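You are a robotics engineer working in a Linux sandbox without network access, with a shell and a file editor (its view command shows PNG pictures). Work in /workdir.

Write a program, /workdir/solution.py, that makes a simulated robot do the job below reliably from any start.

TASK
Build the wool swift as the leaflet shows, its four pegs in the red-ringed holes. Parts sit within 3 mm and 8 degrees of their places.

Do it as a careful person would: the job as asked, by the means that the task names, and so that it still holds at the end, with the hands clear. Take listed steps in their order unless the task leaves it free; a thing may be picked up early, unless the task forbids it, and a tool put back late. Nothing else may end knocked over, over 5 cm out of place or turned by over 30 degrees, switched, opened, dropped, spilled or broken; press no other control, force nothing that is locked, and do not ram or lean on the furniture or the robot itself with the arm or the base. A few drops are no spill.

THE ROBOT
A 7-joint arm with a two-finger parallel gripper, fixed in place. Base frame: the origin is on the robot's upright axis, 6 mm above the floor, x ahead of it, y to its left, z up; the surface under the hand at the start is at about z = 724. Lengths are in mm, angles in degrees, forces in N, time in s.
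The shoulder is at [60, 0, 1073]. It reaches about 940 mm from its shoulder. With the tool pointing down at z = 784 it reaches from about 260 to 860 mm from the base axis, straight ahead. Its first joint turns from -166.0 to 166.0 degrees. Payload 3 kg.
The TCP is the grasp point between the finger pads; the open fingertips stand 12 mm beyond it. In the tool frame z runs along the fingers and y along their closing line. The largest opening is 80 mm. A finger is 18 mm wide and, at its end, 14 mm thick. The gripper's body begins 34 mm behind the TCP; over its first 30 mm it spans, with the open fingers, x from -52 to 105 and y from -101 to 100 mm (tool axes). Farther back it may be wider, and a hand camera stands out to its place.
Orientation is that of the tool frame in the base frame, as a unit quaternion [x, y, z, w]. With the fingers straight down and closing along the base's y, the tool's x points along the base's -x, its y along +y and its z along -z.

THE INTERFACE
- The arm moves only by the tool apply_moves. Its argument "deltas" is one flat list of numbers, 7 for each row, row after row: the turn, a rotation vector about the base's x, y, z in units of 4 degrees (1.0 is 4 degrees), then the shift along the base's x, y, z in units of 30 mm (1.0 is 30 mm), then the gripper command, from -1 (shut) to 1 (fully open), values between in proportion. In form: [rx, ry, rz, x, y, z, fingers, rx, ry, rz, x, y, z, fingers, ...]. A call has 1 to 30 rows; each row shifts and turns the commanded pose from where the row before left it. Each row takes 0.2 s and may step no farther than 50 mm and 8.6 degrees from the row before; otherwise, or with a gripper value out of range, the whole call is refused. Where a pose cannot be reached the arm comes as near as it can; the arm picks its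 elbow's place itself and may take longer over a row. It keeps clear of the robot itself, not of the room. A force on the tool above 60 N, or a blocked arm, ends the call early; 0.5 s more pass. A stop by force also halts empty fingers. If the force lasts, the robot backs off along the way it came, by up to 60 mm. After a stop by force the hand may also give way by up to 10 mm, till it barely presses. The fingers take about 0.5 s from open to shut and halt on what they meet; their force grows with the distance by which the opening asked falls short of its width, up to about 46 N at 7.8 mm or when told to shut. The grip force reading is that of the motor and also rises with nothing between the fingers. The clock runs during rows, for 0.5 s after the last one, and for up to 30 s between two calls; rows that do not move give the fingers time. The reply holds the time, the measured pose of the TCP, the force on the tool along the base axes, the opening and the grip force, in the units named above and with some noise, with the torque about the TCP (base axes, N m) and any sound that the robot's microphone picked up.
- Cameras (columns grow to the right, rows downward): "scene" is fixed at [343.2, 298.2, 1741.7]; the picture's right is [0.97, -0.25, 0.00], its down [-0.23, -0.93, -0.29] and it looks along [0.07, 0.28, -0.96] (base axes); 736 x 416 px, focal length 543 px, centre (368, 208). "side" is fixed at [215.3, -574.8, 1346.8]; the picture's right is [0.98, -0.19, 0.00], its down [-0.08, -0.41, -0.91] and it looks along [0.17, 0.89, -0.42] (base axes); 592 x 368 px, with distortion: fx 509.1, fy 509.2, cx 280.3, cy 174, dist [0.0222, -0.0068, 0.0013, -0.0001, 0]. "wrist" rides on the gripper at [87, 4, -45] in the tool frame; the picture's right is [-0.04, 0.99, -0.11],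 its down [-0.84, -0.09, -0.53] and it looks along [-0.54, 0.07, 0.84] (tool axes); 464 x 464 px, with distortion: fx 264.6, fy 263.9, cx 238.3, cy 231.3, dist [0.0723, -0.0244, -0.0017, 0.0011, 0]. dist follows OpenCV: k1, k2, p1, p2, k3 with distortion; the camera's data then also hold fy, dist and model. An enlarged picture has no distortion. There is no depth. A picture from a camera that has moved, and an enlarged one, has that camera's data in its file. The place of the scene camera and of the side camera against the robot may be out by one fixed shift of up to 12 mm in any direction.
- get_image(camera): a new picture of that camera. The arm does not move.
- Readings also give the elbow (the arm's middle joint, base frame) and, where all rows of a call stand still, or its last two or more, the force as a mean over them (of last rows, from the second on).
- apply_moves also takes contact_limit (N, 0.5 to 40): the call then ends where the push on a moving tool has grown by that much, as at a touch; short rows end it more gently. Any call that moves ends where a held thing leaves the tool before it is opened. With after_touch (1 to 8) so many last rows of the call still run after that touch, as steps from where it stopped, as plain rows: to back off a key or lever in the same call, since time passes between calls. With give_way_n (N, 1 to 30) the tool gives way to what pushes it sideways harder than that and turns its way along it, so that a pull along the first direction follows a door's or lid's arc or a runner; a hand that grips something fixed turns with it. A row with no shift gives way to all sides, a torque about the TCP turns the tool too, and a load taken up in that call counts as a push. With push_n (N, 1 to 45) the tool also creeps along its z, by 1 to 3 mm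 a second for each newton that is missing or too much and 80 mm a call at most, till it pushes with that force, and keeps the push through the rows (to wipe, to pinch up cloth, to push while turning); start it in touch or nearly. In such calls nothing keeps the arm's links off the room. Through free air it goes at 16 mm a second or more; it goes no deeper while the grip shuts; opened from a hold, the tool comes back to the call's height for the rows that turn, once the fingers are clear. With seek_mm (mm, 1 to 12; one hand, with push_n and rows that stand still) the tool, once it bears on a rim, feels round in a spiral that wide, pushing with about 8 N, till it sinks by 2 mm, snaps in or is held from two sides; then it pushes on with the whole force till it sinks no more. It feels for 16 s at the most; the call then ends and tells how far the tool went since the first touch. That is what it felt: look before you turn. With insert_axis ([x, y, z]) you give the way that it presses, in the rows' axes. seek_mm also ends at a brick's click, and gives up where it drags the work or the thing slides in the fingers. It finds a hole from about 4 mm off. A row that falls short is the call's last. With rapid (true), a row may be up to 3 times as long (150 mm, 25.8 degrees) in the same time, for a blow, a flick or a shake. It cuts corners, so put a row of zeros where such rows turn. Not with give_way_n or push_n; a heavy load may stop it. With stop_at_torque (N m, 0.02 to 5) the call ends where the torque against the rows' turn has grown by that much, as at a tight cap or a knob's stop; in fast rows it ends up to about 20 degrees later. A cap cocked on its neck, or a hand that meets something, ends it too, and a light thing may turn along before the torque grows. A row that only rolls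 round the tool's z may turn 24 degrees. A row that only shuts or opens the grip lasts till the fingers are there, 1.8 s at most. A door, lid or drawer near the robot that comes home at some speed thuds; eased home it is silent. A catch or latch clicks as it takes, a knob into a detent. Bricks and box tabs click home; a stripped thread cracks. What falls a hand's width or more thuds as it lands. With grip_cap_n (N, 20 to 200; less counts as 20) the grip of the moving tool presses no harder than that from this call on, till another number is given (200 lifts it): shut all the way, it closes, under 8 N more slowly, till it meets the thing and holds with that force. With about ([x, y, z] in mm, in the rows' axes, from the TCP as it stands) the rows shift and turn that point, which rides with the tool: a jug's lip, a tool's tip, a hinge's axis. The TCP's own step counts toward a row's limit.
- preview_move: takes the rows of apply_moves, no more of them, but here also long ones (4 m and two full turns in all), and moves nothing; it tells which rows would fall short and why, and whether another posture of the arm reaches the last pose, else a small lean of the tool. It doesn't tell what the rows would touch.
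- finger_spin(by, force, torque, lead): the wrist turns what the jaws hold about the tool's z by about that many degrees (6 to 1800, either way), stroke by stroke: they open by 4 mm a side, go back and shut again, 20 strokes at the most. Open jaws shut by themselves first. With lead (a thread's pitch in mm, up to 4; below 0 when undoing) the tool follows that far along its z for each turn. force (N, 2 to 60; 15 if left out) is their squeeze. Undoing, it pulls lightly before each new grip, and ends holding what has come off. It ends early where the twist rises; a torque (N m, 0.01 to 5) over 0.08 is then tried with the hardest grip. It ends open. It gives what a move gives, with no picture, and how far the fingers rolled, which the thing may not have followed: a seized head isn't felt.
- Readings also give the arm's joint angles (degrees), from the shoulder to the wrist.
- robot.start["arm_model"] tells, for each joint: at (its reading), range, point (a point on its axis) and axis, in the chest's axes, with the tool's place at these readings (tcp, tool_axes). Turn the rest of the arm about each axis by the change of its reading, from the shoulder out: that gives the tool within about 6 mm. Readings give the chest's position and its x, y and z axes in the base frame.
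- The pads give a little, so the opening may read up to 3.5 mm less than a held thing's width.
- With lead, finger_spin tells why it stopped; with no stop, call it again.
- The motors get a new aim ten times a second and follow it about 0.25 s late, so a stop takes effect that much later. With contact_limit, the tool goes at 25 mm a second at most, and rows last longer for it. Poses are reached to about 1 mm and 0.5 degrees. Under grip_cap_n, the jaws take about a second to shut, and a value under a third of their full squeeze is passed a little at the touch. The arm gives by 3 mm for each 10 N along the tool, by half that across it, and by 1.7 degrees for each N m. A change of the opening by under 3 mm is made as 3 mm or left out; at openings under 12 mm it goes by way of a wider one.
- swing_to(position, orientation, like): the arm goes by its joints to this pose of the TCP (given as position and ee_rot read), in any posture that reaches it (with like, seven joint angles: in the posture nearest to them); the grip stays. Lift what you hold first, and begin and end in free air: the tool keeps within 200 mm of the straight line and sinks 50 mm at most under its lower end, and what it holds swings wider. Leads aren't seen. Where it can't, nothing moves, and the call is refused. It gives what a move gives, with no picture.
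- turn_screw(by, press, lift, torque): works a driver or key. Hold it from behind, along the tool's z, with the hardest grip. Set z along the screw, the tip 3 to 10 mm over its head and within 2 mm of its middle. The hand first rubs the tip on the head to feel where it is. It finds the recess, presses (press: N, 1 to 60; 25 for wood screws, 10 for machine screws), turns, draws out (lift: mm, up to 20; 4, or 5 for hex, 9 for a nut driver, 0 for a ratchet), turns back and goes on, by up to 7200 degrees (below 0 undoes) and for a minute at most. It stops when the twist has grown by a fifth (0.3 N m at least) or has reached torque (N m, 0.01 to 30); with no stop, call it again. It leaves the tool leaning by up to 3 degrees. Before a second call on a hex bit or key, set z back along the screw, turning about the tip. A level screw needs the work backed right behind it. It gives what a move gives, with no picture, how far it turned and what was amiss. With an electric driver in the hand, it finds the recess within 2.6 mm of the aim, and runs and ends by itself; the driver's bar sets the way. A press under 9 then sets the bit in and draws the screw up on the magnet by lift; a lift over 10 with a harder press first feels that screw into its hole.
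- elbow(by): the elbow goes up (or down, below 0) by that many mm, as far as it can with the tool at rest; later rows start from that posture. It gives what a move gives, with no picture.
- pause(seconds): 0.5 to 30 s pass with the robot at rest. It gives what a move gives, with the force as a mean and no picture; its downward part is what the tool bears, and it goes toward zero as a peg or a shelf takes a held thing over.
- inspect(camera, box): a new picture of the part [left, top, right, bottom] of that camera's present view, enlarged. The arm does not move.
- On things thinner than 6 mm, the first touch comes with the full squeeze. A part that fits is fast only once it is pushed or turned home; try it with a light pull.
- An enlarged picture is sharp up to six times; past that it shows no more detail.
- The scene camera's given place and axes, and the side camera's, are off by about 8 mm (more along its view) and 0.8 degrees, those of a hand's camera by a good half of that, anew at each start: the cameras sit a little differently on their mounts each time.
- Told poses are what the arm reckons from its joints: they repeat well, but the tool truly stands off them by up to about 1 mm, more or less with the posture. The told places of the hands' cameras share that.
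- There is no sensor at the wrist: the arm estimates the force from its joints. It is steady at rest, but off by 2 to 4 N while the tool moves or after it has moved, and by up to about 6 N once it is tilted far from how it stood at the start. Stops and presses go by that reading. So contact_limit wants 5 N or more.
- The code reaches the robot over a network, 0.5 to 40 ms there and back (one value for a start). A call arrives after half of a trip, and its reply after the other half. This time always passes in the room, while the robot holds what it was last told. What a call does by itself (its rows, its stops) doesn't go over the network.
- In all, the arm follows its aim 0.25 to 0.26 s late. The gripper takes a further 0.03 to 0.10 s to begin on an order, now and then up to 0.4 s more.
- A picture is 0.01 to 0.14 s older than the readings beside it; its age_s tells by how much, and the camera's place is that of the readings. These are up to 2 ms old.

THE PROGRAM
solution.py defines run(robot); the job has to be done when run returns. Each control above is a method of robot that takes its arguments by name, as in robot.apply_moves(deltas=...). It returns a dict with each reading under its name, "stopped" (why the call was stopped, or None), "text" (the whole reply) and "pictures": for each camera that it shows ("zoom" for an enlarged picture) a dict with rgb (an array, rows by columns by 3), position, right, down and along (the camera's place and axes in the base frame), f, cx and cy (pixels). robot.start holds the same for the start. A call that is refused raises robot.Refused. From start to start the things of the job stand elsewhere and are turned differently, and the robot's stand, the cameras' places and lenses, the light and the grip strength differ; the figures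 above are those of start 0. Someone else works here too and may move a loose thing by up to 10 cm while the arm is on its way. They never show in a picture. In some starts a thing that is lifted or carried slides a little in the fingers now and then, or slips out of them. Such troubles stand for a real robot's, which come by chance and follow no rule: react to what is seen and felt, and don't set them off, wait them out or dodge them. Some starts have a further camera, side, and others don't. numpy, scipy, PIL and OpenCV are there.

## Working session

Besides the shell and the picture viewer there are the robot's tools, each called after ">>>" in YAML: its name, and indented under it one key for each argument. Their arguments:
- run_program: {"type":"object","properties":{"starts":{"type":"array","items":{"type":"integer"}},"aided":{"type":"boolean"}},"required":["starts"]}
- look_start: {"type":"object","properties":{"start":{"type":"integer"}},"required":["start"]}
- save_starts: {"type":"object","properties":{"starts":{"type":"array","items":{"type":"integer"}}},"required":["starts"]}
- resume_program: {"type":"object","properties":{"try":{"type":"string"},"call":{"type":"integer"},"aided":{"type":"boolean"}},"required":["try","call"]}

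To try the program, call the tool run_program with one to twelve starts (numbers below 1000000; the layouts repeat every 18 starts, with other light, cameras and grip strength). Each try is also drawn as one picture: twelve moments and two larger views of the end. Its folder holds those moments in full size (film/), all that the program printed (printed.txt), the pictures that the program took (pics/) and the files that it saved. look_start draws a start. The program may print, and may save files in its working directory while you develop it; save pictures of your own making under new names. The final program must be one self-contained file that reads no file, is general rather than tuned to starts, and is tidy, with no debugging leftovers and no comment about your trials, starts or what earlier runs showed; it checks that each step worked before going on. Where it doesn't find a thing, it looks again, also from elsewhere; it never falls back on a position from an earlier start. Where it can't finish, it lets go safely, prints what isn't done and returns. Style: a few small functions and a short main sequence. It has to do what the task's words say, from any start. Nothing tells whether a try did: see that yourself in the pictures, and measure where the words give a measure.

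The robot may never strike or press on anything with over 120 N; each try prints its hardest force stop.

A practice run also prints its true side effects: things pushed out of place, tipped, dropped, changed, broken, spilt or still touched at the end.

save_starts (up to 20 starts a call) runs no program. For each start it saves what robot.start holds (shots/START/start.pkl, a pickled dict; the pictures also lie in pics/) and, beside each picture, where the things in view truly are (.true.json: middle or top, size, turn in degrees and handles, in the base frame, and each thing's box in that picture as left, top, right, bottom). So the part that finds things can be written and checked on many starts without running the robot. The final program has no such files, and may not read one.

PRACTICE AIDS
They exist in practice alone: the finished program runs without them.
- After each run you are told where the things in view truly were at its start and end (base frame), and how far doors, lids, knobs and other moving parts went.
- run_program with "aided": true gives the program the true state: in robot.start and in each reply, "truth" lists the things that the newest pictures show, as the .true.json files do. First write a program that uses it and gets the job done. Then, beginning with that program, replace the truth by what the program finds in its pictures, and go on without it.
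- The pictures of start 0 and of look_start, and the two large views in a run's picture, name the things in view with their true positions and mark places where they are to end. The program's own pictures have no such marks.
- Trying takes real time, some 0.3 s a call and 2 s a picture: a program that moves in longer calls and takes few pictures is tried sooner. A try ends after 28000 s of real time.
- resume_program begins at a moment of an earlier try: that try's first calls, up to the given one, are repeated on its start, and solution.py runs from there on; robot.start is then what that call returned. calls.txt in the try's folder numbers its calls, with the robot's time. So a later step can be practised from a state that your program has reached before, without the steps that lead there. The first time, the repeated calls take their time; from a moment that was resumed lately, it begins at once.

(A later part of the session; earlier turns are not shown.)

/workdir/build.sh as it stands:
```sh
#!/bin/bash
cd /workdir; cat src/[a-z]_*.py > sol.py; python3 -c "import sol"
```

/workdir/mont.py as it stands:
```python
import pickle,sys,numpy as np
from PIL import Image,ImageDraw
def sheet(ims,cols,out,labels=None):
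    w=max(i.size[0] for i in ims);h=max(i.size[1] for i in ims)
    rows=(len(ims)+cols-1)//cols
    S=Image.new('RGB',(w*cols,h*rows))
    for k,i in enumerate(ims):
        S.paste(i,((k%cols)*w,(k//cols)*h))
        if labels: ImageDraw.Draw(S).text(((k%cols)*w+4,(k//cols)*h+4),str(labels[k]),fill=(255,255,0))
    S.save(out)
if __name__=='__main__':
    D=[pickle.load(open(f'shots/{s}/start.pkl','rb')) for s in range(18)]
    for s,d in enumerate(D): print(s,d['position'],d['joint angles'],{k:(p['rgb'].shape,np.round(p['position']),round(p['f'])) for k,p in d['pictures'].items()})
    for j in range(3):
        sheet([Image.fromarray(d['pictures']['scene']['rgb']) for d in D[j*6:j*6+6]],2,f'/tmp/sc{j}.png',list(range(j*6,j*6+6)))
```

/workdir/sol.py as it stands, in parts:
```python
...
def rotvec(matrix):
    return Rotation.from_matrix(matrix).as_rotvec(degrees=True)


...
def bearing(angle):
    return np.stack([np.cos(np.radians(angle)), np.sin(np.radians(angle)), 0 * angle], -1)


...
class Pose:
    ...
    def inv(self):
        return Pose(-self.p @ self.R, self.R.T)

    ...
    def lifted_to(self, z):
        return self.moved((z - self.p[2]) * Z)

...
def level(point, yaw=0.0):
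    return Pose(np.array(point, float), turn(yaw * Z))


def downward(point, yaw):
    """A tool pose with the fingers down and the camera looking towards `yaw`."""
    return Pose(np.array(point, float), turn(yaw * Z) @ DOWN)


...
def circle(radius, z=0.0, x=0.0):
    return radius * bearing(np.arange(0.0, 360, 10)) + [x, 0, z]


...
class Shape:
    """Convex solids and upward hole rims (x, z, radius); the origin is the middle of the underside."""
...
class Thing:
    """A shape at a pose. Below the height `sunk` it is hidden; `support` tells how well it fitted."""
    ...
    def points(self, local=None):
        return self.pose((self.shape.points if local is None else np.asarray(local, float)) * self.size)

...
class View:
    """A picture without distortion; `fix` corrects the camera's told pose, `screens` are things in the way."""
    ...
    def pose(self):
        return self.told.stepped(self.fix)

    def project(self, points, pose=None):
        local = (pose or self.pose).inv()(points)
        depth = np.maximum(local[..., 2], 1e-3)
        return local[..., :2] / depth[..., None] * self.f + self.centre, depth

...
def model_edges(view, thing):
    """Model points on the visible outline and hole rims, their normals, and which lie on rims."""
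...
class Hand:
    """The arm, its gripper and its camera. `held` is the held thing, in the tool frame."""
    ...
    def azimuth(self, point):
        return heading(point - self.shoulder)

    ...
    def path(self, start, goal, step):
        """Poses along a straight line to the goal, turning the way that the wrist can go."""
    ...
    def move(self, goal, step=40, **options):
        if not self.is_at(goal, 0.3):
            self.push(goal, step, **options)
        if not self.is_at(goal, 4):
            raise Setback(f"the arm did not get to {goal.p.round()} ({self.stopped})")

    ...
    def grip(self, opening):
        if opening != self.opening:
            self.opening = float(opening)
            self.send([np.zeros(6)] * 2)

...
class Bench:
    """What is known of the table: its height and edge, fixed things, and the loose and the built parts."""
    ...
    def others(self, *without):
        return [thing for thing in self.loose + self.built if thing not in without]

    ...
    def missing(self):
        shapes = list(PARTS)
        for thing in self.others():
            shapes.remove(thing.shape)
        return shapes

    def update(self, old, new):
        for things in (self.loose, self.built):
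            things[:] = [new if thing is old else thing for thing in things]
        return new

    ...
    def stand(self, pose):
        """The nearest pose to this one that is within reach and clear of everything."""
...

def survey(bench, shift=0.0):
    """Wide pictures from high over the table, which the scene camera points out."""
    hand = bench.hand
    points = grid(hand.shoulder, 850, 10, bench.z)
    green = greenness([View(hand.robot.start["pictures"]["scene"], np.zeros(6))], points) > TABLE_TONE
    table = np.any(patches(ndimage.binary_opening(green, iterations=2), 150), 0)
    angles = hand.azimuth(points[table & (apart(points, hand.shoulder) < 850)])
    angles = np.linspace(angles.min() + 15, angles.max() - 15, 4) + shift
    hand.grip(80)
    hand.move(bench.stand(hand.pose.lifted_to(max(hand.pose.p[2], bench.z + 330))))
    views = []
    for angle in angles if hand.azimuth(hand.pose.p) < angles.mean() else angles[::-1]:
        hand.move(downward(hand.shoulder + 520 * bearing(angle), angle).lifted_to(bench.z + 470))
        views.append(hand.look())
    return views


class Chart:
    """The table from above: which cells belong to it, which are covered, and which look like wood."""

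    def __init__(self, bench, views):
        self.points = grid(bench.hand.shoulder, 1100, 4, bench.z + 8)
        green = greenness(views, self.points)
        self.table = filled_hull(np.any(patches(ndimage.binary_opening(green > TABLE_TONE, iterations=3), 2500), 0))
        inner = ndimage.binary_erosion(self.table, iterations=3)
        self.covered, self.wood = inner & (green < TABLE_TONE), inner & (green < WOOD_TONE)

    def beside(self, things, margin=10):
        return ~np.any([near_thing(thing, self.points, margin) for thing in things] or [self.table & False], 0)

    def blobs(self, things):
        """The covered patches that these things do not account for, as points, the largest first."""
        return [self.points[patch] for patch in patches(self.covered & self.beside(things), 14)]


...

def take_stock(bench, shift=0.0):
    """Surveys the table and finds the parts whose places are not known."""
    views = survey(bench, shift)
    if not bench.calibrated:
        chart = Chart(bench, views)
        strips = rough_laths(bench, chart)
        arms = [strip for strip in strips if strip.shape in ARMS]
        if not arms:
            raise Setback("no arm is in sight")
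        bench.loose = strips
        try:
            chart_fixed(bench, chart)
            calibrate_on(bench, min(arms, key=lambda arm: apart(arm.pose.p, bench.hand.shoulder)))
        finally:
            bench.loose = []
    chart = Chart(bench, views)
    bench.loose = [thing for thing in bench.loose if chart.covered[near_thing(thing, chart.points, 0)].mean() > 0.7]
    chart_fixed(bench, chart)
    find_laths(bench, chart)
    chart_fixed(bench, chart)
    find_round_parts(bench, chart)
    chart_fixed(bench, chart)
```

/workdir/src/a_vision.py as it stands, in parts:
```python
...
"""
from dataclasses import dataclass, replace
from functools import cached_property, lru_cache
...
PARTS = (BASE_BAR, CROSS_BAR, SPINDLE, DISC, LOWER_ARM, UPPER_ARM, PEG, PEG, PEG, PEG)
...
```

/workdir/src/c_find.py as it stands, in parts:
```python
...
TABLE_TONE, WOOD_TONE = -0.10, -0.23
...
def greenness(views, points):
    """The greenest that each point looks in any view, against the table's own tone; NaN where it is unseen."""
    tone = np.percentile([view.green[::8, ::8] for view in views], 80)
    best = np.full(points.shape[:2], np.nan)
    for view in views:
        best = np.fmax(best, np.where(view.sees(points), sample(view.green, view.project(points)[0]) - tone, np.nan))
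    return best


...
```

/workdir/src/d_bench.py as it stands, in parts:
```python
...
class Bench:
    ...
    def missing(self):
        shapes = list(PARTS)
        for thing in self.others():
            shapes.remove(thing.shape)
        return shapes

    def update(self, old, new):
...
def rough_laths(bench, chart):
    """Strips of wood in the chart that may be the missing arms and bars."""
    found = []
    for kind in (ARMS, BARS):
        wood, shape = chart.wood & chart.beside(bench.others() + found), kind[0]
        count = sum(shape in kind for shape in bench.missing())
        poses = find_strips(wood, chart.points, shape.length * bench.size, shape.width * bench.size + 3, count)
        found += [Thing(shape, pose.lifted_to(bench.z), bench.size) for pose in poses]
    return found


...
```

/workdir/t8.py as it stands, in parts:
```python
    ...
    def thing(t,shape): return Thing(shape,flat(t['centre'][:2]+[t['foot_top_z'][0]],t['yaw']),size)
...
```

View /tmp/s.png

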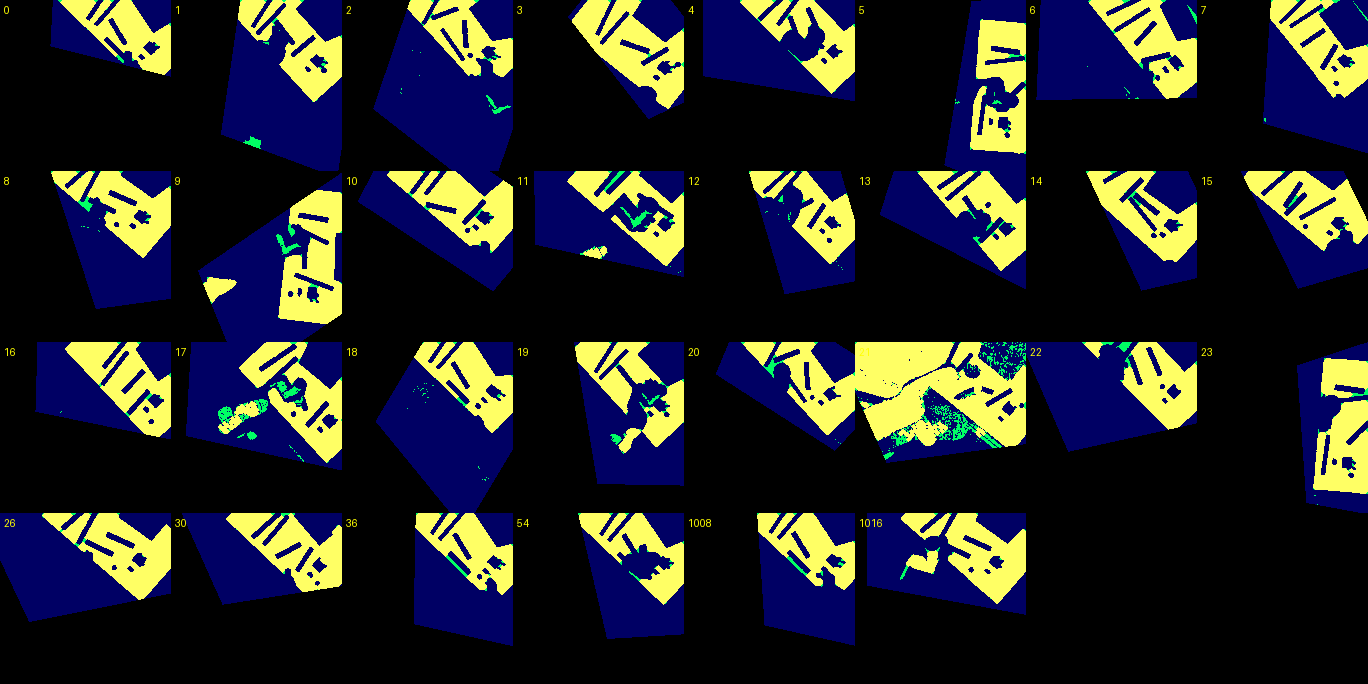

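```bash
cd /workdir && python3 - <<'EOF'
p='src/d_bench.py'; s=open(p).read()
a=s.index("def survey("); b=s.index("class Chart")
s=s[:a]+'''def survey(bench):
    """Wide pictures from high up, to either side for as long as the table goes on."""
    hand, views = bench.hand, {}
    first = hand.azimuth(hand.pose.p)
    hand.grip(80)
    hand.move(bench.stand(hand.pose.lifted_to(max(hand.pose.p[2], bench.z + 330))))
    for side in (-28, 28):
        for angle in first + side * np.arange(5):
            if angle not in views:
                hand.move(downward(hand.shoulder + 520 * bearing(angle), angle).lifted_to(bench.z + 470))
                views[angle] = hand.look()
            ahead = level(hand.shoulder, angle + side).lifted_to(bench.z)(np.outer(np.arange(450, 860, 10), X))
            if np.sum(greenness(list(views.values()), ahead[None]) > TABLE_TONE) < 6:
                break
    return list(views.values())


'''+s[b:]
s=s.replace("def take_stock(bench, shift=0.0):","def take_stock(bench):").replace("survey(bench, shift)","survey(bench)")
open(p,'w').write(s)
p='src/c_find.py'; s=open(p).read()
s=s.replace("for view in views], 80)","for view in views], 85)")
open(p,'w').write(s)
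EOF
./build.sh
cat > dbg.py <<'EOF'
import numpy as np,cv2,pickle
from PIL import Image
from mont import sheet
def overlay(S,view,things,k=1):
    im=cv2.resize(view.rgb,None,fx=k,fy=k,interpolation=cv2.INTER_CUBIC).copy()
    for t in things:
        l,n,r=S.model_edges(view,t)
        for p,rr in zip(view.project(t.points(l))[0],r):
            q=np.rint((p+.5)*k-.5).astype(int); cv2.circle(im,(int(q[0]),int(q[1])),1,(0,255,255) if rr else (255,120,255),-1)
    return Image.fromarray(im)
def plan_picture(S,bench,extra=(),k=0.4):
    W=int(1500*k); im=np.full((W,W,3),255,np.uint8)
    px=lambda p:np.rint(np.c_[(p[:,0]+400)*k,(1150-p[:,1]-(0 if bench.area[:,1].mean()>250 else 400))*k]).astype(np.int32)
    for q in px(bench.edge): cv2.circle(im,tuple(map(int,q)),0,(0,160,0),-1)
    for q,z in zip(px(bench.fixed),bench.fixed[:,2]-bench.z): cv2.circle(im,tuple(map(int,q)),1,(int(min(255,z)),0,int(max(0,255-z))),-1)
    for ts,c in ((bench.others(),(120,70,0)),(extra,(255,0,255))):
        for t in ts:
            for so in t.shape.solids: cv2.polylines(im,[cv2.convexHull(px(t.points(so)))],True,c,1)
            if t.shape in S.LATHS: cv2.putText(im,t.shape.name[0],tuple(map(int,px(t.points([[100,0,0]]))[0])),0,.5,c,1)
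    for r in (10,780): cv2.circle(im,tuple(map(int,px(np.array([[60,0,0.]]))[0])),int(r*k),(150,150,150),1)
    return Image.fromarray(im)
EOF
cat > dev.py <<'EOF'
"""dev wrapper: records all calls and replies; draws fits"""
import sys,pickle,os,time,traceback,numpy as np
sys.path.insert(0,'/workdir')
import sol
from dbg import *
np.set_printoptions(precision=2,suppress=True,linewidth=200)
KNOWN={'time_s','position','ee_rot','force','ft_torque','width','gripper_force','joint angles','elbow','chest position','chest axes',"joints allow a turn about the tool's z of",'truth'}
class Rec:
    def __init__(s,robot):
        s.r=robot; s.start=robot.start; s.Refused=robot.Refused; s.n=0; s.truth=robot.start.get('truth')
    def __getattr__(s,name):
        def call(**k):
            a=getattr(s.r,name)(**k); s.n+=1
            if a.get('truth'): s.truth=a['truth']
            if name not in('inspect','get_image'):
                o={x:y for x,y in k.items() if x!='deltas'}
                print(f"      [{s.n}] t={a.get('time_s')} {name[:5]} {o or ''} n={len(k.get('deltas',[]))//7} p={a.get('position')} F={a.get('force')} w={a.get('width')} j={np.round(a.get('joint angles',[])).astype(int).tolist()}",('STOP '+str(a['stopped'])) if a['stopped'] else '', [l[:200] for l in a['text'].split('\n') if l.split(':')[0] not in KNOWN] or '')
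            return a
        return call
def desc(t): return f"{t.shape.name} p={t.pose.p} yaw={t.pose.yaw:.1f} tilt={t.pose.tilt:.1f} sup={t.support:.2f}"
def slim(v):
    return dict(rgb=v.rgb,position=v.told.p,right=v.told.R[:,0],down=v.told.R[:,1],along=v.told.R[:,2],f=v.f,cx=v.centre[0]+.5,cy=v.centre[1]+.5,fix=v.fix.copy(),screens=[pack(t) for t in v.screens],n=v.n)
def pack(t):
    return (t.shape.name if t.shape in sol.PARTS else t.shape.solids,t.pose.p,t.pose.R,t.size,t.sunk,t.support)
def unpack(d):
    sh=next(s for s in sol.PARTS if s.name==d[0]) if isinstance(d[0],str) else sol.Shape('gripper',d[0])
    return sol.Thing(sh,sol.Pose(d[1],d[2]),*d[3:])
def fat(d,fix=None):
    v=sol.View(d,d['fix'] if fix is None else fix,[unpack(t) for t in d['screens']]); v.n=d['n']; return v
def state(b):
    d=dict(b.__dict__); h=d.pop('hand'); d['loose']=[pack(t) for t in b.loose]; d['built']=[pack(t) for t in b.built]
    d['_hand']=(h.fix.copy(),h.opening,h.held and pack(h.held)); return d
def restore(b,d):
    d=dict(d); fix,op,held=d.pop('_hand'); b.__dict__.update(d); b.loose=[unpack(t) for t in d['loose']]; b.built=[unpack(t) for t in d['built']]
    b.hand.fix[:]=fix; b.hand.opening=op; b.hand.held=held and unpack(held)
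LOG=dict(views={},fits=[],states=[])
def instrument(rec):
    look0=sol.Hand.look
    def look(self,*a,**k):
        v=look0(self,*a,**k); v.n=rec.n; LOG['views'][v.n]=slim(v); return v
    sol.Hand.look=look
    fit0=sol.fit
    def fit(views,thing,spread):
        r=fit0(views,thing,spread); who=sys._getframe(1).f_code.co_name
        if who in('<genexpr>','best_fit'): who=sys._getframe(3).f_code.co_name if who=='<genexpr>' and sys._getframe(2).f_code.co_name=='best_fit' else who
        if who!='calibrate' and sys._getframe(2).f_code.co_name!='calibrate':
            LOG['fits'].append((who,[v.n for v in views],[[pack(t) for t in v.screens] for v in views],pack(thing),list(spread),pack(r)))
            ch=thing.pose.inv()@r.pose
            print(f"   fit#{len(LOG['fits'])-1} {who} {[v.n for v in views]} {desc(r)} d={ch.p} {sol.rotvec(ch.R)}")
        return r
    sol.fit=fit
    co0=sol.calibrate
    def calibrate(views,thing):
        r=co0(views,thing); print('   CAL',desc(r),'size',round(r.size,4),'fix',views[0].fix); return r
    sol.calibrate=calibrate
def save(): pickle.dump(LOG,open('log.pkl','wb'))
EOF
cat > solution.py <<'EOF'
import sys; sys.path.insert(0,'/workdir')
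from dev import *
def run(robot):
    rec=Rec(robot); instrument(rec); b=sol.Bench(sol.Hand(rec)); t0=time.time()
    try:
        sol.take_stock(b)
    except Exception: traceback.print_exc(file=sys.stdout)
    print('z',b.z,'size',b.size,'missing',[s.name for s in b.missing()],time.time()-t0,time.process_time())
    for t in b.loose: print(desc(t))
    LOG['states'].append((rec.n,state(b))); save(); plan_picture(sol,b).save('plan.png')
EOF
```

```text
(no output)
```

>>> run_program:
  starts: [0,14,5]
  aided: true

```text
start 0: the program ran to its end; ended at 10 s after 9 calls; force stops 0; side effects: none; picture: runs/008_start0/film.png
truly, at the start (base frame, mm): swift base bar middle [377.0, 530.0, 734.0], turned 121.0 degrees; swift cross bar middle [354.0, 363.0, 734.0], turned 135.0 degrees; steel spindle middle [632.0, 271.0, 762.0], turned -40.0 degrees; swift spacer disc middle [553.0, 228.0, 734.0], turned -149.0 degrees; swift arm middle [284.0, 745.0, 733.0], turned 49.0 degrees; swift arm middle [188.0, 817.0, 733.0], turned 56.0 degrees; swift peg middle [663.0, 369.0, 782.0], turned -44.0 degrees; swift peg middle [700.0, 333.0, 782.0], turned -44.0 degrees; swift peg middle [700.0, 408.0, 782.0], turned -44.0 degrees; swift peg middle [737.0, 372.0, 782.0], turned -44.0 degrees
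truly, at the end (base frame, mm): swift base bar middle [377.0, 530.0, 734.0], turned 121.0 degrees; swift cross bar middle [354.0, 363.0, 734.0], turned 135.0 degrees; steel spindle middle [632.0, 271.0, 762.0], turned -40.0 degrees; swift spacer disc middle [553.0, 228.0, 734.0], turned -149.0 degrees; swift arm middle [284.0, 745.0, 733.0], turned 49.0 degrees; swift arm middle [188.0, 817.0, 733.0], turned 56.0 degrees; swift peg middle [663.0, 369.0, 782.0], turned -44.0 degrees; swift peg middle [700.0, 333.0, 782.0], turned -44.0 degrees; swift peg middle [700.0, 408.0, 782.0], turned -44.0 degrees; swift peg middle [737.0, 372.0, 782.0], turned -44.0 degrees
      [1] t=1.0 apply  n=2 p=[430.9, 222.6, 1058.0] F=[-0.3, 1.2, -0.4] w=80.0 j=[29, -19, 2, 141, 1, 58, 30]  
      [2] t=2.7 apply  n=6 p=[506.7, 266.4, 1198.0] F=[-0.4, -0.1, 0.6] w=80.0 j=[32, -8, -1, 109, 0, 79, 0]  
      [4] t=4.8 apply  n=8 p=[579.2, 25.7, 1197.6] F=[0.0, 1.0, -0.1] w=80.0 j=[17, -8, -14, 108, -2, 79, 1]  
      [6] t=8.2 apply  n=14 p=[328.4, 446.3, 1197.8] F=[0.0, 0.4, 1.2] w=80.0 j=[44, -8, 14, 109, 2, 79, -2]  
      [8] t=10.3 apply  n=8 p=[87.8, 518.9, 1198.0] F=[0.7, 0.7, -0.2] w=80.0 j=[56, -9, 29, 109, 4, 79, -3]  
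Traceback (most recent call last):
  File "solution.py", line 6, in run
    sol.take_stock(b)
    ~~~~~~~~~~~~~~^^^
  File "/workdir/sol.py", line 817, in take_stock
    chart_fixed(bench, chart)
    ~~~~~~~~~~~^^^^^^^^^^^^^^
  File "/workdir/sol.py", line 752, in chart_fixed
    height = 115 if {PEG, SPINDLE} & set(bench.missing()) else 18
                                         ~~~~~~~~~~~~~^^
  File "/workdir/sol.py", line 638, in missing
    shapes.remove(thing.shape)
    ~~~~~~~~~~~~~^^^^^^^^^^^^^
ValueError: list.remove(x): x not in list
z 728.0 size 0.97 missing ['base bar', 'cross bar', 'spindle', 'spacer disc', 'lower arm', 'upper arm', 'peg', 'peg', 'peg', 'peg'] 8.051517009735107 3.113404498

start 14: the simulator could not run this start; take another

start 5: the program ran to its end; ended at 9 s after 8 calls; force stops 0; side effects: none; picture: runs/008_start5/film.png
truly, at the start (base frame, mm): swift base bar middle [799.0, -63.0, 746.0], turned 46.0 degrees; swift cross bar middle [717.0, 365.0, 746.0], turned 171.0 degrees; steel spindle middle [568.0, -340.0, 773.0], turned -95.0 degrees; swift spacer disc middle [729.0, -471.0, 746.0], turned -41.0 degrees; swift arm middle [708.0, 264.0, 745.0], turned 7.0 degrees; swift arm middle [481.0, -272.0, 745.0], turned 82.0 degrees; swift peg middle [666.0, -323.0, 793.0], turned -95.0 degrees; swift peg middle [662.0, -373.0, 793.0], turned -95.0 degrees; swift peg middle [719.0, -327.0, 793.0], turned -95.0 degrees; swift peg middle [715.0, -377.0, 793.0], turned -95.0 degrees
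truly, at the end (base frame, mm): swift base bar middle [799.0, -63.0, 746.0], turned 46.0 degrees; swift cross bar middle [717.0, 365.0, 746.0], turned 171.0 degrees; steel spindle middle [568.0, -340.0, 773.0], turned -95.0 degrees; swift spacer disc middle [729.0, -471.0, 746.0], turned -41.0 degrees; swift arm middle [708.0, 264.0, 745.0], turned 7.0 degrees; swift arm middle [481.0, -272.0, 745.0], turned 82.0 degrees; swift peg middle [666.0, -323.0, 793.0], turned -95.0 degrees; swift peg middle [662.0, -373.0, 793.0], turned -95.0 degrees; swift peg middle [719.0, -327.0, 793.0], turned -95.0 degrees; swift peg middle [715.0, -377.0, 793.0], turned -95.0 degrees
      [1] t=1.6 apply  n=5 p=[574.9, -70.2, 1198.7] F=[-0.9, 0.2, 1.3] w=80.0 j=[-2, -8, -5, 109, -1, 79, 1]  
      [3] t=3.8 apply  n=8 p=[482.3, -304.5, 1197.6] F=[0.1, 1.2, 0.0] w=80.0 j=[-16, -8, -19, 108, -3, 79, 2]  
      [5] t=7.1 apply  n=14 p=[547.1, 181.3, 1197.1] F=[-0.8, 0.3, 0.1] w=80.0 j=[10, -8, 10, 109, 1, 79, -1]  
      [7] t=9.3 apply  n=8 p=[406.4, 387.6, 1197.7] F=[-0.2, -1.2, -0.1] w=80.0 j=[23, -8, 23, 109, 3, 79, -2]  
Traceback (most recent call last):
  File "solution.py", line 6, in run
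    sol.take_stock(b)
    ~~~~~~~~~~~~~~^^^
  File "/workdir/sol.py", line 817, in take_stock
    chart_fixed(bench, chart)
    ~~~~~~~~~~~^^^^^^^^^^^^^^
  File "/workdir/sol.py", line 752, in chart_fixed
    height = 115 if {PEG, SPINDLE} & set(bench.missing()) else 18
                                         ~~~~~~~~~~~~~^^
  File "/workdir/sol.py", line 638, in missing
    shapes.remove(thing.shape)
    ~~~~~~~~~~~~~^^^^^^^^^^^^^
ValueError: list.remove(x): x not in list
z 728.0 size 0.97 missing ['base bar', 'cross bar', 'spindle', 'spacer disc', 'lower arm', 'upper arm', 'peg', 'peg', 'peg', 'peg'] 7.489440679550171 3.179351602
```

```bash
cd /workdir && python3 - <<'EOF'
p='src/d_bench.py'; s=open(p).read()
s=s.replace('''        shapes = list(PARTS)
        for thing in self.others():
            shapes.remove(thing.shape)
        return shapes
''','''        return list((Counter(PARTS) - Counter(thing.shape for thing in self.others())).elements())
''')
s=s.replace("count = sum(shape in kind for shape in bench.missing())","count = sum(other in kind for other in bench.missing())")
open(p,'w').write(s)
p='src/a_vision.py'; s=open(p).read()
s=s.replace("from dataclasses import","from collections import Counter\nfrom dataclasses import")
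open(p,'w').write(s)
EOF
./build.sh
```

```text
(no output)
```

>>> run_program:
  starts: [0,14]

```text
start 0: the program ran to its end; ended at 101 s after 85 calls; force stops 0; side effects: none; picture: runs/009_start0/film.png
truly, at the start (base frame, mm): swift base bar middle [377.0, 530.0, 734.0], turned 121.0 degrees; swift cross bar middle [354.0, 363.0, 734.0], turned 135.0 degrees; steel spindle middle [632.0, 271.0, 762.0], turned -40.0 degrees; swift spacer disc middle [553.0, 228.0, 734.0], turned -149.0 degrees; swift arm middle [284.0, 745.0, 733.0], turned 49.0 degrees; swift arm middle [188.0, 817.0, 733.0], turned 56.0 degrees; swift peg middle [663.0, 369.0, 782.0], turned -44.0 degrees; swift peg middle [700.0, 333.0, 782.0], turned -44.0 degrees; swift peg middle [700.0, 408.0, 782.0], turned -44.0 degrees; swift peg middle [737.0, 372.0, 782.0], turned -44.0 degrees
truly, at the end (base frame, mm): swift base bar middle [377.0, 530.0, 734.0], turned 121.0 degrees; swift cross bar middle [354.0, 363.0, 734.0], turned 135.0 degrees; steel spindle middle [632.0, 271.0, 762.0], turned -40.0 degrees; swift spacer disc middle [553.0, 228.0, 734.0], turned -149.0 degrees; swift arm middle [284.0, 745.0, 733.0], turned 49.0 degrees; swift arm middle [188.0, 817.0, 733.0], turned 56.0 degrees; swift peg middle [663.0, 369.0, 782.0], turned -44.0 degrees; swift peg middle [700.0, 333.0, 782.0], turned -44.0 degrees; swift peg middle [700.0, 408.0, 782.0], turned -44.0 degrees; swift peg middle [737.0, 372.0, 782.0], turned -44.0 degrees
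 381.87 724.94] yaw=0.0 tilt=0.0 sup=0.15 d=[2.93 1.57 1.66] [0. 0. 0.]
      [77] t=93.2 apply  n=18 p=[630.3, 269.1, 932.2] F=[0.5, 0.5, -0.3] w=80.0 j=[23, 23, 2, 108, -1, 48, 59]  
      [78] t=94.1 apply  n=2 p=[630.3, 269.0, 930.8] F=[0.1, 0.6, -0.6] w=80.0 j=[23, 23, 2, 108, -1, 48, 59]  
      [80] t=96.7 apply  n=10 p=[632.3, 288.8, 932.0] F=[-0.3, -0.1, 0.0] w=80.0 j=[16, 25, 12, 106, -7, 50, 4]  
      [81] t=97.6 apply  n=2 p=[632.1, 288.5, 931.1] F=[-0.4, 0.5, 1.5] w=80.0 j=[16, 25, 12, 106, -7, 49, 4]  
      [83] t=100.2 apply  n=10 p=[614.9, 300.6, 931.2] F=[-0.5, 0.2, 0.3] w=80.0 j=[8, 25, 22, 108, -12, 49, -51]  
      [84] t=101.1 apply  n=2 p=[614.9, 300.8, 931.0] F=[-0.3, 0.6, 0.7] w=80.0 j=[8, 25, 22, 108, -12, 50, -50]  
   fit#27 find_round_parts [79, 82, 85] spindle p=[632.59 271.13 725.83] yaw=0.0 tilt=0.0 sup=0.66 d=[ 0.59  0.43 -1.45] [0. 0. 0.]
   fit#28 find_round_parts [79, 82, 85] spindle p=[603.64 276.81 724.19] yaw=0.0 tilt=0.0 sup=0.31 d=[ 1.04  0.51 -3.09] [0. 0. 0.]
   fit#29 find_round_parts [79, 82, 85] spindle p=[603.83 289.42 727.95] yaw=0.0 tilt=0.0 sup=0.29 d=[0.53 0.52 0.67] [0. 0. 0.]
   fit#30 find_round_parts [79, 82, 85] spindle p=[613.83 267.46 729.33] yaw=0.0 tilt=0.0 sup=0.31 d=[ 0.03 -1.14  2.05] [0. 0. 0.]
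   fit#31 find_round_parts [79, 82, 85] spacer disc p=[615.14 281.9  730.07] yaw=0.0 tilt=0.0 sup=0.64 d=[-1.46  2.8   6.79] [0. 0. 0.]
   fit#32 find_round_parts [79, 82, 85] spacer disc p=[553.4  228.05 723.54] yaw=0.0 tilt=0.0 sup=0.96 d=[-0.9  -0.65  0.26] [0. 0. 0.]
   fit#33 find_round_parts [79, 82, 85] spacer disc p=[603.53 293.93 723.7 ] yaw=0.0 tilt=0.0 sup=0.19 d=[ 1.63 -0.57  0.42] [0. 0. 0.]
   fit#34 find_round_parts [79, 82, 85] spacer disc p=[582.9  263.18 723.44] yaw=0.0 tilt=0.0 sup=0.10 d=[-0.1   0.18  0.16] [0. 0. 0.]
z 723.2819615008582 size 0.9815216653599125 missing [] 58.71987724304199 11.444577447
upper arm p=[187.12 816.12 723.24] yaw=56.1 tilt=0.0 sup=0.99
lower arm p=[283.76 744.23 723.72] yaw=49.4 tilt=0.0 sup=0.96
base bar p=[377.09 529.65 723.57] yaw=121.5 tilt=0.0 sup=0.87
cross bar p=[353.75 363.33 723.39] yaw=134.8 tilt=0.0 sup=0.88
peg p=[662.68 368.45 727.92] yaw=0.0 tilt=0.0 sup=0.97
peg p=[699.6  333.18 727.8 ] yaw=0.0 tilt=0.0 sup=0.98
peg p=[736.93 372.17 727.72] yaw=0.0 tilt=0.0 sup=0.98
peg p=[700.02 407.44 727.96] yaw=0.0 tilt=0.0 sup=0.98
spindle p=[632.59 271.13 725.83] yaw=0.0 tilt=0.0 sup=0.66
spacer disc p=[615.14 281.9  730.07] yaw=0.0 tilt=0.0 sup=0.64

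start 14: the program ran to its end; ended at 105 s after 90 calls; force stops 0; side effects: none; picture: runs/009_start14/film.png
truly, at the start (base frame, mm): 
truly, at the end (base frame, mm): 
6 736.89] yaw=0.0 tilt=0.0 sup=0.11 d=[-0.77 -0.34 -1.87] [0. 0. 0.]
      [82] t=96.9 apply  n=18 p=[577.0, 187.6, 947.0] F=[1.5, -1.2, 1.0] w=80.0 j=[3, 10, 17, 126, -4, 45, 61]  
      [83] t=97.8 apply  n=2 p=[577.8, 188.1, 946.8] F=[0.7, -0.9, 0.8] w=80.0 j=[3, 10, 17, 126, -4, 45, 61]  
      [85] t=100.4 apply  n=10 p=[580.6, 206.7, 946.5] F=[0.9, -2.9, -0.2] w=80.0 j=[-1, 12, 23, 124, -6, 45, 4]  
      [86] t=101.3 apply  n=2 p=[580.7, 206.6, 946.5] F=[0.8, -2.9, -0.2] w=80.0 j=[-1, 12, 23, 124, -6, 45, 4]  
      [88] t=103.8 apply  n=10 p=[565.6, 220.7, 946.9] F=[0.8, -1.4, 0.4] w=80.0 j=[-5, 12, 29, 125, -8, 45, -52]  
      [89] t=104.7 apply  n=2 p=[564.5, 220.0, 946.8] F=[1.6, -0.8, 0.5] w=80.0 j=[-5, 11, 29, 126, -8, 44, -53]  
   fit#27 find_round_parts [84, 87, 90] spindle p=[538.55 206.4  742.48] yaw=0.0 tilt=0.0 sup=0.76 d=[-0.25  0.4  -0.28] [0. 0. 0.]
   fit#28 find_round_parts [84, 87, 90] spindle p=[547.5  193.6  744.03] yaw=0.0 tilt=0.0 sup=0.27 d=[-1.1  -1.2   1.27] [0. 0. 0.]
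   fit#29 find_round_parts [84, 87, 90] spindle p=[559.95 184.84 741.92] yaw=0.0 tilt=0.0 sup=0.28 d=[-0.55 -0.16 -0.85] [0. 0. 0.]
   fit#30 find_round_parts [84, 87, 90] spindle p=[546.66 207.15 743.77] yaw=0.0 tilt=0.0 sup=0.30 d=[-2.64 -0.25  1.01] [0. 0. 0.]
   fit#31 find_round_parts [84, 87, 90] spacer disc p=[561.89 199.03 746.05] yaw=0.0 tilt=0.0 sup=0.62 d=[-1.41  2.13  7.29] [0. 0. 0.]
   fit#32 find_round_parts [84, 87, 90] spacer disc p=[635.62 195.19 739.41] yaw=0.0 tilt=0.0 sup=0.04 d=[0.22 1.79 0.64] [0. 0. 0.]
   fit#33 find_round_parts [84, 87, 90] spacer disc p=[546.13 212.17 740.89] yaw=0.0 tilt=0.0 sup=0.19 d=[-1.77 -0.13  2.12] [0. 0. 0.]
   fit#34 find_round_parts [84, 87, 90] spacer disc p=[643.07 250.71 738.06] yaw=0.0 tilt=0.0 sup=0.26 d=[ 0.67  1.31 -0.7 ] [0. 0. 0.]
z 738.7631403906985 size 1.0093177066477554 missing [] 61.34502196311951 12.085352297
upper arm p=[161.01 820.61 739.31] yaw=29.4 tilt=0.0 sup=0.99
cross bar p=[258.17 639.39 738.88] yaw=45.3 tilt=0.0 sup=0.89
base bar p=[401.15 499.36 738.9 ] yaw=141.1 tilt=0.0 sup=0.87
lower arm p=[364.58 402.76 739.24] yaw=128.6 tilt=0.0 sup=0.87
peg p=[681.93 293.07 743.25] yaw=0.0 tilt=0.0 sup=0.97
peg p=[605.69 286.95 743.22] yaw=0.0 tilt=0.0 sup=0.90
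peg p=[644.81 251.76 743.11] yaw=0.0 tilt=0.0 sup=0.98
peg p=[642.9  328.27 743.29] yaw=0.0 tilt=0.0 sup=0.96
spindle p=[538.55 206.4  742.48] yaw=0.0 tilt=0.0 sup=0.76
spacer disc p=[561.89 199.03 746.05] yaw=0.0 tilt=0.0 sup=0.62
```

```bash
cd /workdir && cat > vf.py <<'EOF'
# usage: vf.py RUN cols fitindex...   -> /tmp/s.png
import sys,glob; from dev import *
def load(run): return pickle.load(open(glob.glob(f'runs/{run}*/log.pkl')[0],'rb'))
def getfit(L,i):
    who,ns,scr,t0,spread,r=L['fits'][i]; vs=[]
    for n,sc in zip(ns,scr):
        v=fat(L['views'][n]); v.screens=[unpack(t) for t in sc]; vs.append(v)
    return who,vs,unpack(t0),spread,unpack(r)
if __name__=='__main__':
    L=load(sys.argv[1]); ims=[];lab=[]
    for i in sys.argv[3:]:
        if i[0]=='v': ims.append(Image.fromarray(L['views'][int(i[1:])]['rgb'])); lab.append(i); continue
        who,vs,t0,spread,r=getfit(L,int(i))
        for v in vs: ims.append(overlay(sol,v,[r])); lab.append(f"#{i} {who} v{v.n} {r.shape.name} {r.support:.2f}")
    sheet(ims,int(sys.argv[2]),'/tmp/s.png',lab)
EOF
grep -v '^      \[' runs/009_start0/printed.txt | cut -c1-170 | head -32; python3 vf.py 009_start0 4 27 31 v64 v66 ; python3 -c "
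from mont import *
sheet([Image.open(f'runs/009_start{s}/plan.png') for s in (0,14)],2,'/tmp/p.png')"
```

```text
   fit#0 calibrate_on [12] lower arm p=[283.27 742.82 725.99] yaw=49.3 tilt=0.0 sup=0.99 d=[-1.37 -0.2  -2.01] [ 0.    0.   -0.71]
   fit#1 calibrate_on [12] upper arm p=[283.29 742.8  726.01] yaw=49.3 tilt=0.0 sup=0.98 d=[-1.38 -0.23 -1.99] [ 0.    0.   -0.72]
   CAL lower arm p=[283.47 744.24 723.28] yaw=49.4 tilt=0.2 sup=0.95 size 0.9815 fix [-1.23  0.93 -1.44  0.3   0.37  0.08]
   fit#2 find_laths [46, 49] lower arm p=[187.09 816.1  723.23] yaw=56.1 tilt=0.0 sup=0.90 d=[-3.71 -1.49 -0.06] [0.   0.   1.08]
   fit#3 find_laths [46, 49] upper arm p=[187.12 816.12 723.24] yaw=56.1 tilt=0.0 sup=0.99 d=[-3.68 -1.51 -0.04] [0.   0.   1.08]
   fit#4 find_laths [46, 49] base bar p=[183.93 820.17 723.15] yaw=56.1 tilt=0.0 sup=0.42 d=[-2.2   3.43 -0.13] [0.   0.   1.07]
   fit#5 find_laths [46, 49] cross bar p=[182.49 818.08 722.96] yaw=56.1 tilt=0.0 sup=0.33 d=[-4.73  3.41 -0.33] [0.   0.   1.07]
   fit#6 find_laths [52, 55] lower arm p=[283.76 744.23 723.72] yaw=49.4 tilt=0.0 sup=0.96 d=[-3.04 -2.24  0.44] [ 0.    0.   -0.61]
   fit#7 find_laths [52, 55] base bar p=[279.79 747.3  723.08] yaw=49.4 tilt=0.0 sup=0.29 d=[-3.24  2.78 -0.2 ] [ 0.    0.   -0.62]
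   fit#8 find_laths [52, 55] cross bar p=[280.13 747.59 723.1 ] yaw=49.4 tilt=0.0 sup=0.27 d=[-2.8   2.7  -0.18] [ 0.    0.   -0.61]
   fit#9 find_laths [58, 61] base bar p=[377.09 529.65 723.57] yaw=121.5 tilt=0.0 sup=0.87 d=[2.96 1.57 0.29] [ 0.    0.   -1.04]
   fit#10 find_laths [58, 61] cross bar p=[377.06 529.65 723.6 ] yaw=121.5 tilt=0.0 sup=0.49 d=[2.98 1.59 0.31] [ 0.    0.   -1.04]
   fit#11 find_laths [64, 67] cross bar p=[353.75 363.33 723.39] yaw=134.8 tilt=0.0 sup=0.88 d=[1.12 2.07 0.11] [ 0.    0.   -0.22]
   fit#12 find_round_parts [70, 73, 76] peg p=[662.68 368.45 727.92] yaw=0.0 tilt=0.0 sup=0.97 d=[-0.12  0.05  0.64] [0. 0. 0.]
   fit#13 find_round_parts [70, 73, 76] peg p=[699.6  333.18 727.8 ] yaw=0.0 tilt=0.0 sup=0.98 d=[-1.    0.48  0.52] [0. 0. 0.]
   fit#14 find_round_parts [70, 73, 76] peg p=[736.93 372.17 727.72] yaw=0.0 tilt=0.0 sup=0.98 d=[-1.47 -0.43  0.44] [0. 0. 0.]
   fit#15 find_round_parts [70, 73, 76] peg p=[700.02 407.44 727.96] yaw=0.0 tilt=0.0 sup=0.98 d=[-1.28 -0.86  0.67] [0. 0. 0.]
   fit#16 find_round_parts [70, 73, 76] peg p=[703.49 351.77 727.65] yaw=0.0 tilt=0.0 sup=0.21 d=[-1.31 -2.63  0.37] [0. 0. 0.]
   fit#17 find_round_parts [70, 73, 76] peg p=[668.41 348.8  726.05] yaw=0.0 tilt=0.0 sup=0.19 d=[ 0.01  1.4  -1.24] [0. 0. 0.]
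   fit#18 find_round_parts [70, 73, 76] peg p=[682.41 330.74 726.1 ] yaw=0.0 tilt=0.0 sup=0.28 d=[ 2.11  0.14 -1.18] [0. 0. 0.]
   fit#19 find_round_parts [70, 73, 76] spindle p=[655.17 357.98 727.13] yaw=0.0 tilt=0.0 sup=0.35 d=[-1.33 -1.32 -0.15] [0. 0. 0.]
   fit#20 find_round_parts [70, 73, 76] spindle p=[719.74 322.66 726.48] yaw=0.0 tilt=0.0 sup=0.29 d=[ 0.24 -0.94 -0.81] [0. 0. 0.]
   fit#21 find_round_parts [70, 73, 76] spindle p=[699.93 325.64 725.64] yaw=0.0 tilt=0.0 sup=0.37 d=[ 1.43  1.34 -1.64] [0. 0. 0.]
   fit#22 find_round_parts [70, 73, 76] spindle p=[688.12 409.68 728.3 ] yaw=0.0 tilt=0.0 sup=0.35 d=[1.52 3.48 1.01] [0. 0. 0.]
   fit#23 find_round_parts [70, 73, 76] spacer disc p=[675.73 378.73 722.69] yaw=0.0 tilt=0.0 sup=0.14 d=[ 1.03  1.93 -0.59] [0. 0. 0.]
   fit#24 find_round_parts [70, 73, 76] spacer disc p=[709.34 345.26 725.21] yaw=0.0 tilt=0.0 sup=0.14 d=[0.34 0.66 1.93] [0. 0. 0.]
   fit#25 find_round_parts [70, 73, 76] spacer disc p=[713.95 388.34 722.61] yaw=0.0 tilt=0.0 sup=0.14 d=[-0.65 -0.36 -0.67] [0. 0. 0.]
   fit#26 find_round_parts [70, 73, 76] spacer disc p=[656.63 381.87 724.94] yaw=0.0 tilt=0.0 sup=0.15 d=[2.93 1.57 1.66] [0. 0. 0.]
   fit#27 find_round_parts [79, 82, 85] spindle p=[632.59 271.13 725.83] yaw=0.0 tilt=0.0 sup=0.66 d=[ 0.59  0.43 -1.45] [0. 0. 0.]
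   fit#28 find_round_parts [79, 82, 85] spindle p=[603.64 276.81 724.19] yaw=0.0 tilt=0.0 sup=0.31 d=[ 1.04  0.51 -3.09] [0. 0. 0.]
   fit#29 find_round_parts [79, 82, 85] spindle p=[603.83 289.42 727.95] yaw=0.0 tilt=0.0 sup=0.29 d=[0.53 0.52 0.67] [0. 0. 0.]
   fit#30 find_round_parts [79, 82, 85] spindle p=[613.83 267.46 729.33] yaw=0.0 tilt=0.0 sup=0.31 d=[ 0.03 -1.14  2.05] [0. 0. 0.]Traceback (most recent call last):
  File "/workdir/vf.py", line 12, in <module>
    if i[0]=='v': ims.append(Image.fromarray(L['views'][int(i[1:])]['rgb'])); lab.append(i); continue
                                             ~~~~~~~~~~^^^^^^^^^^^^
KeyError: 66
```

View /tmp/p.png

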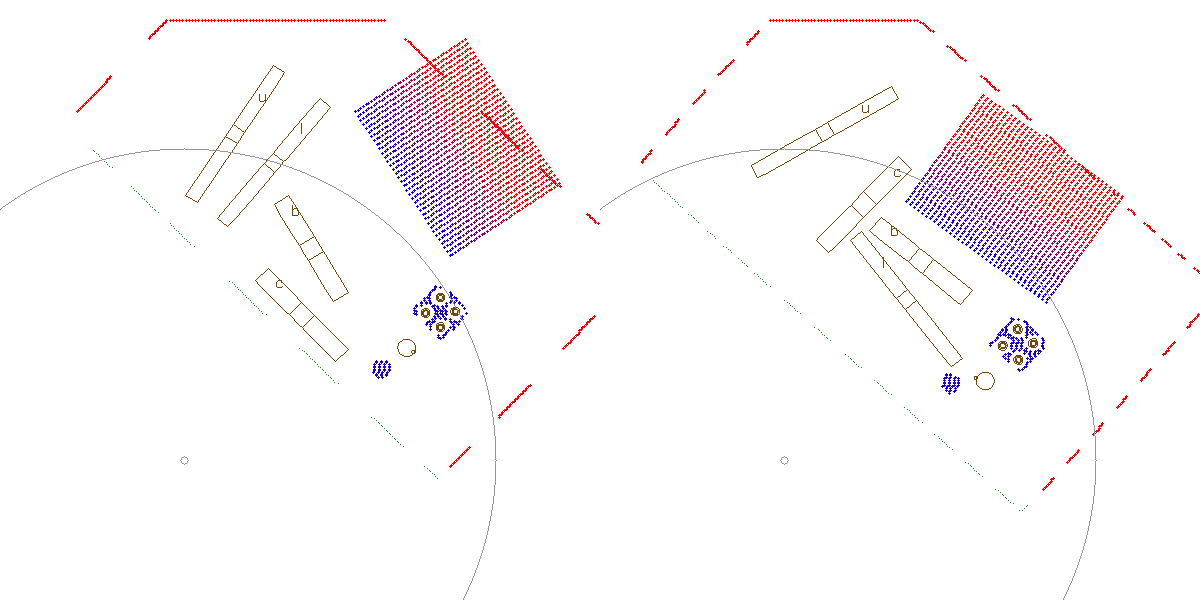

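```bash
cd /workdir && python3 vf.py 009_start0 4 27 31 v64 v67 && cp /tmp/s.png /tmp/p.png
```

```text
(no output)
```

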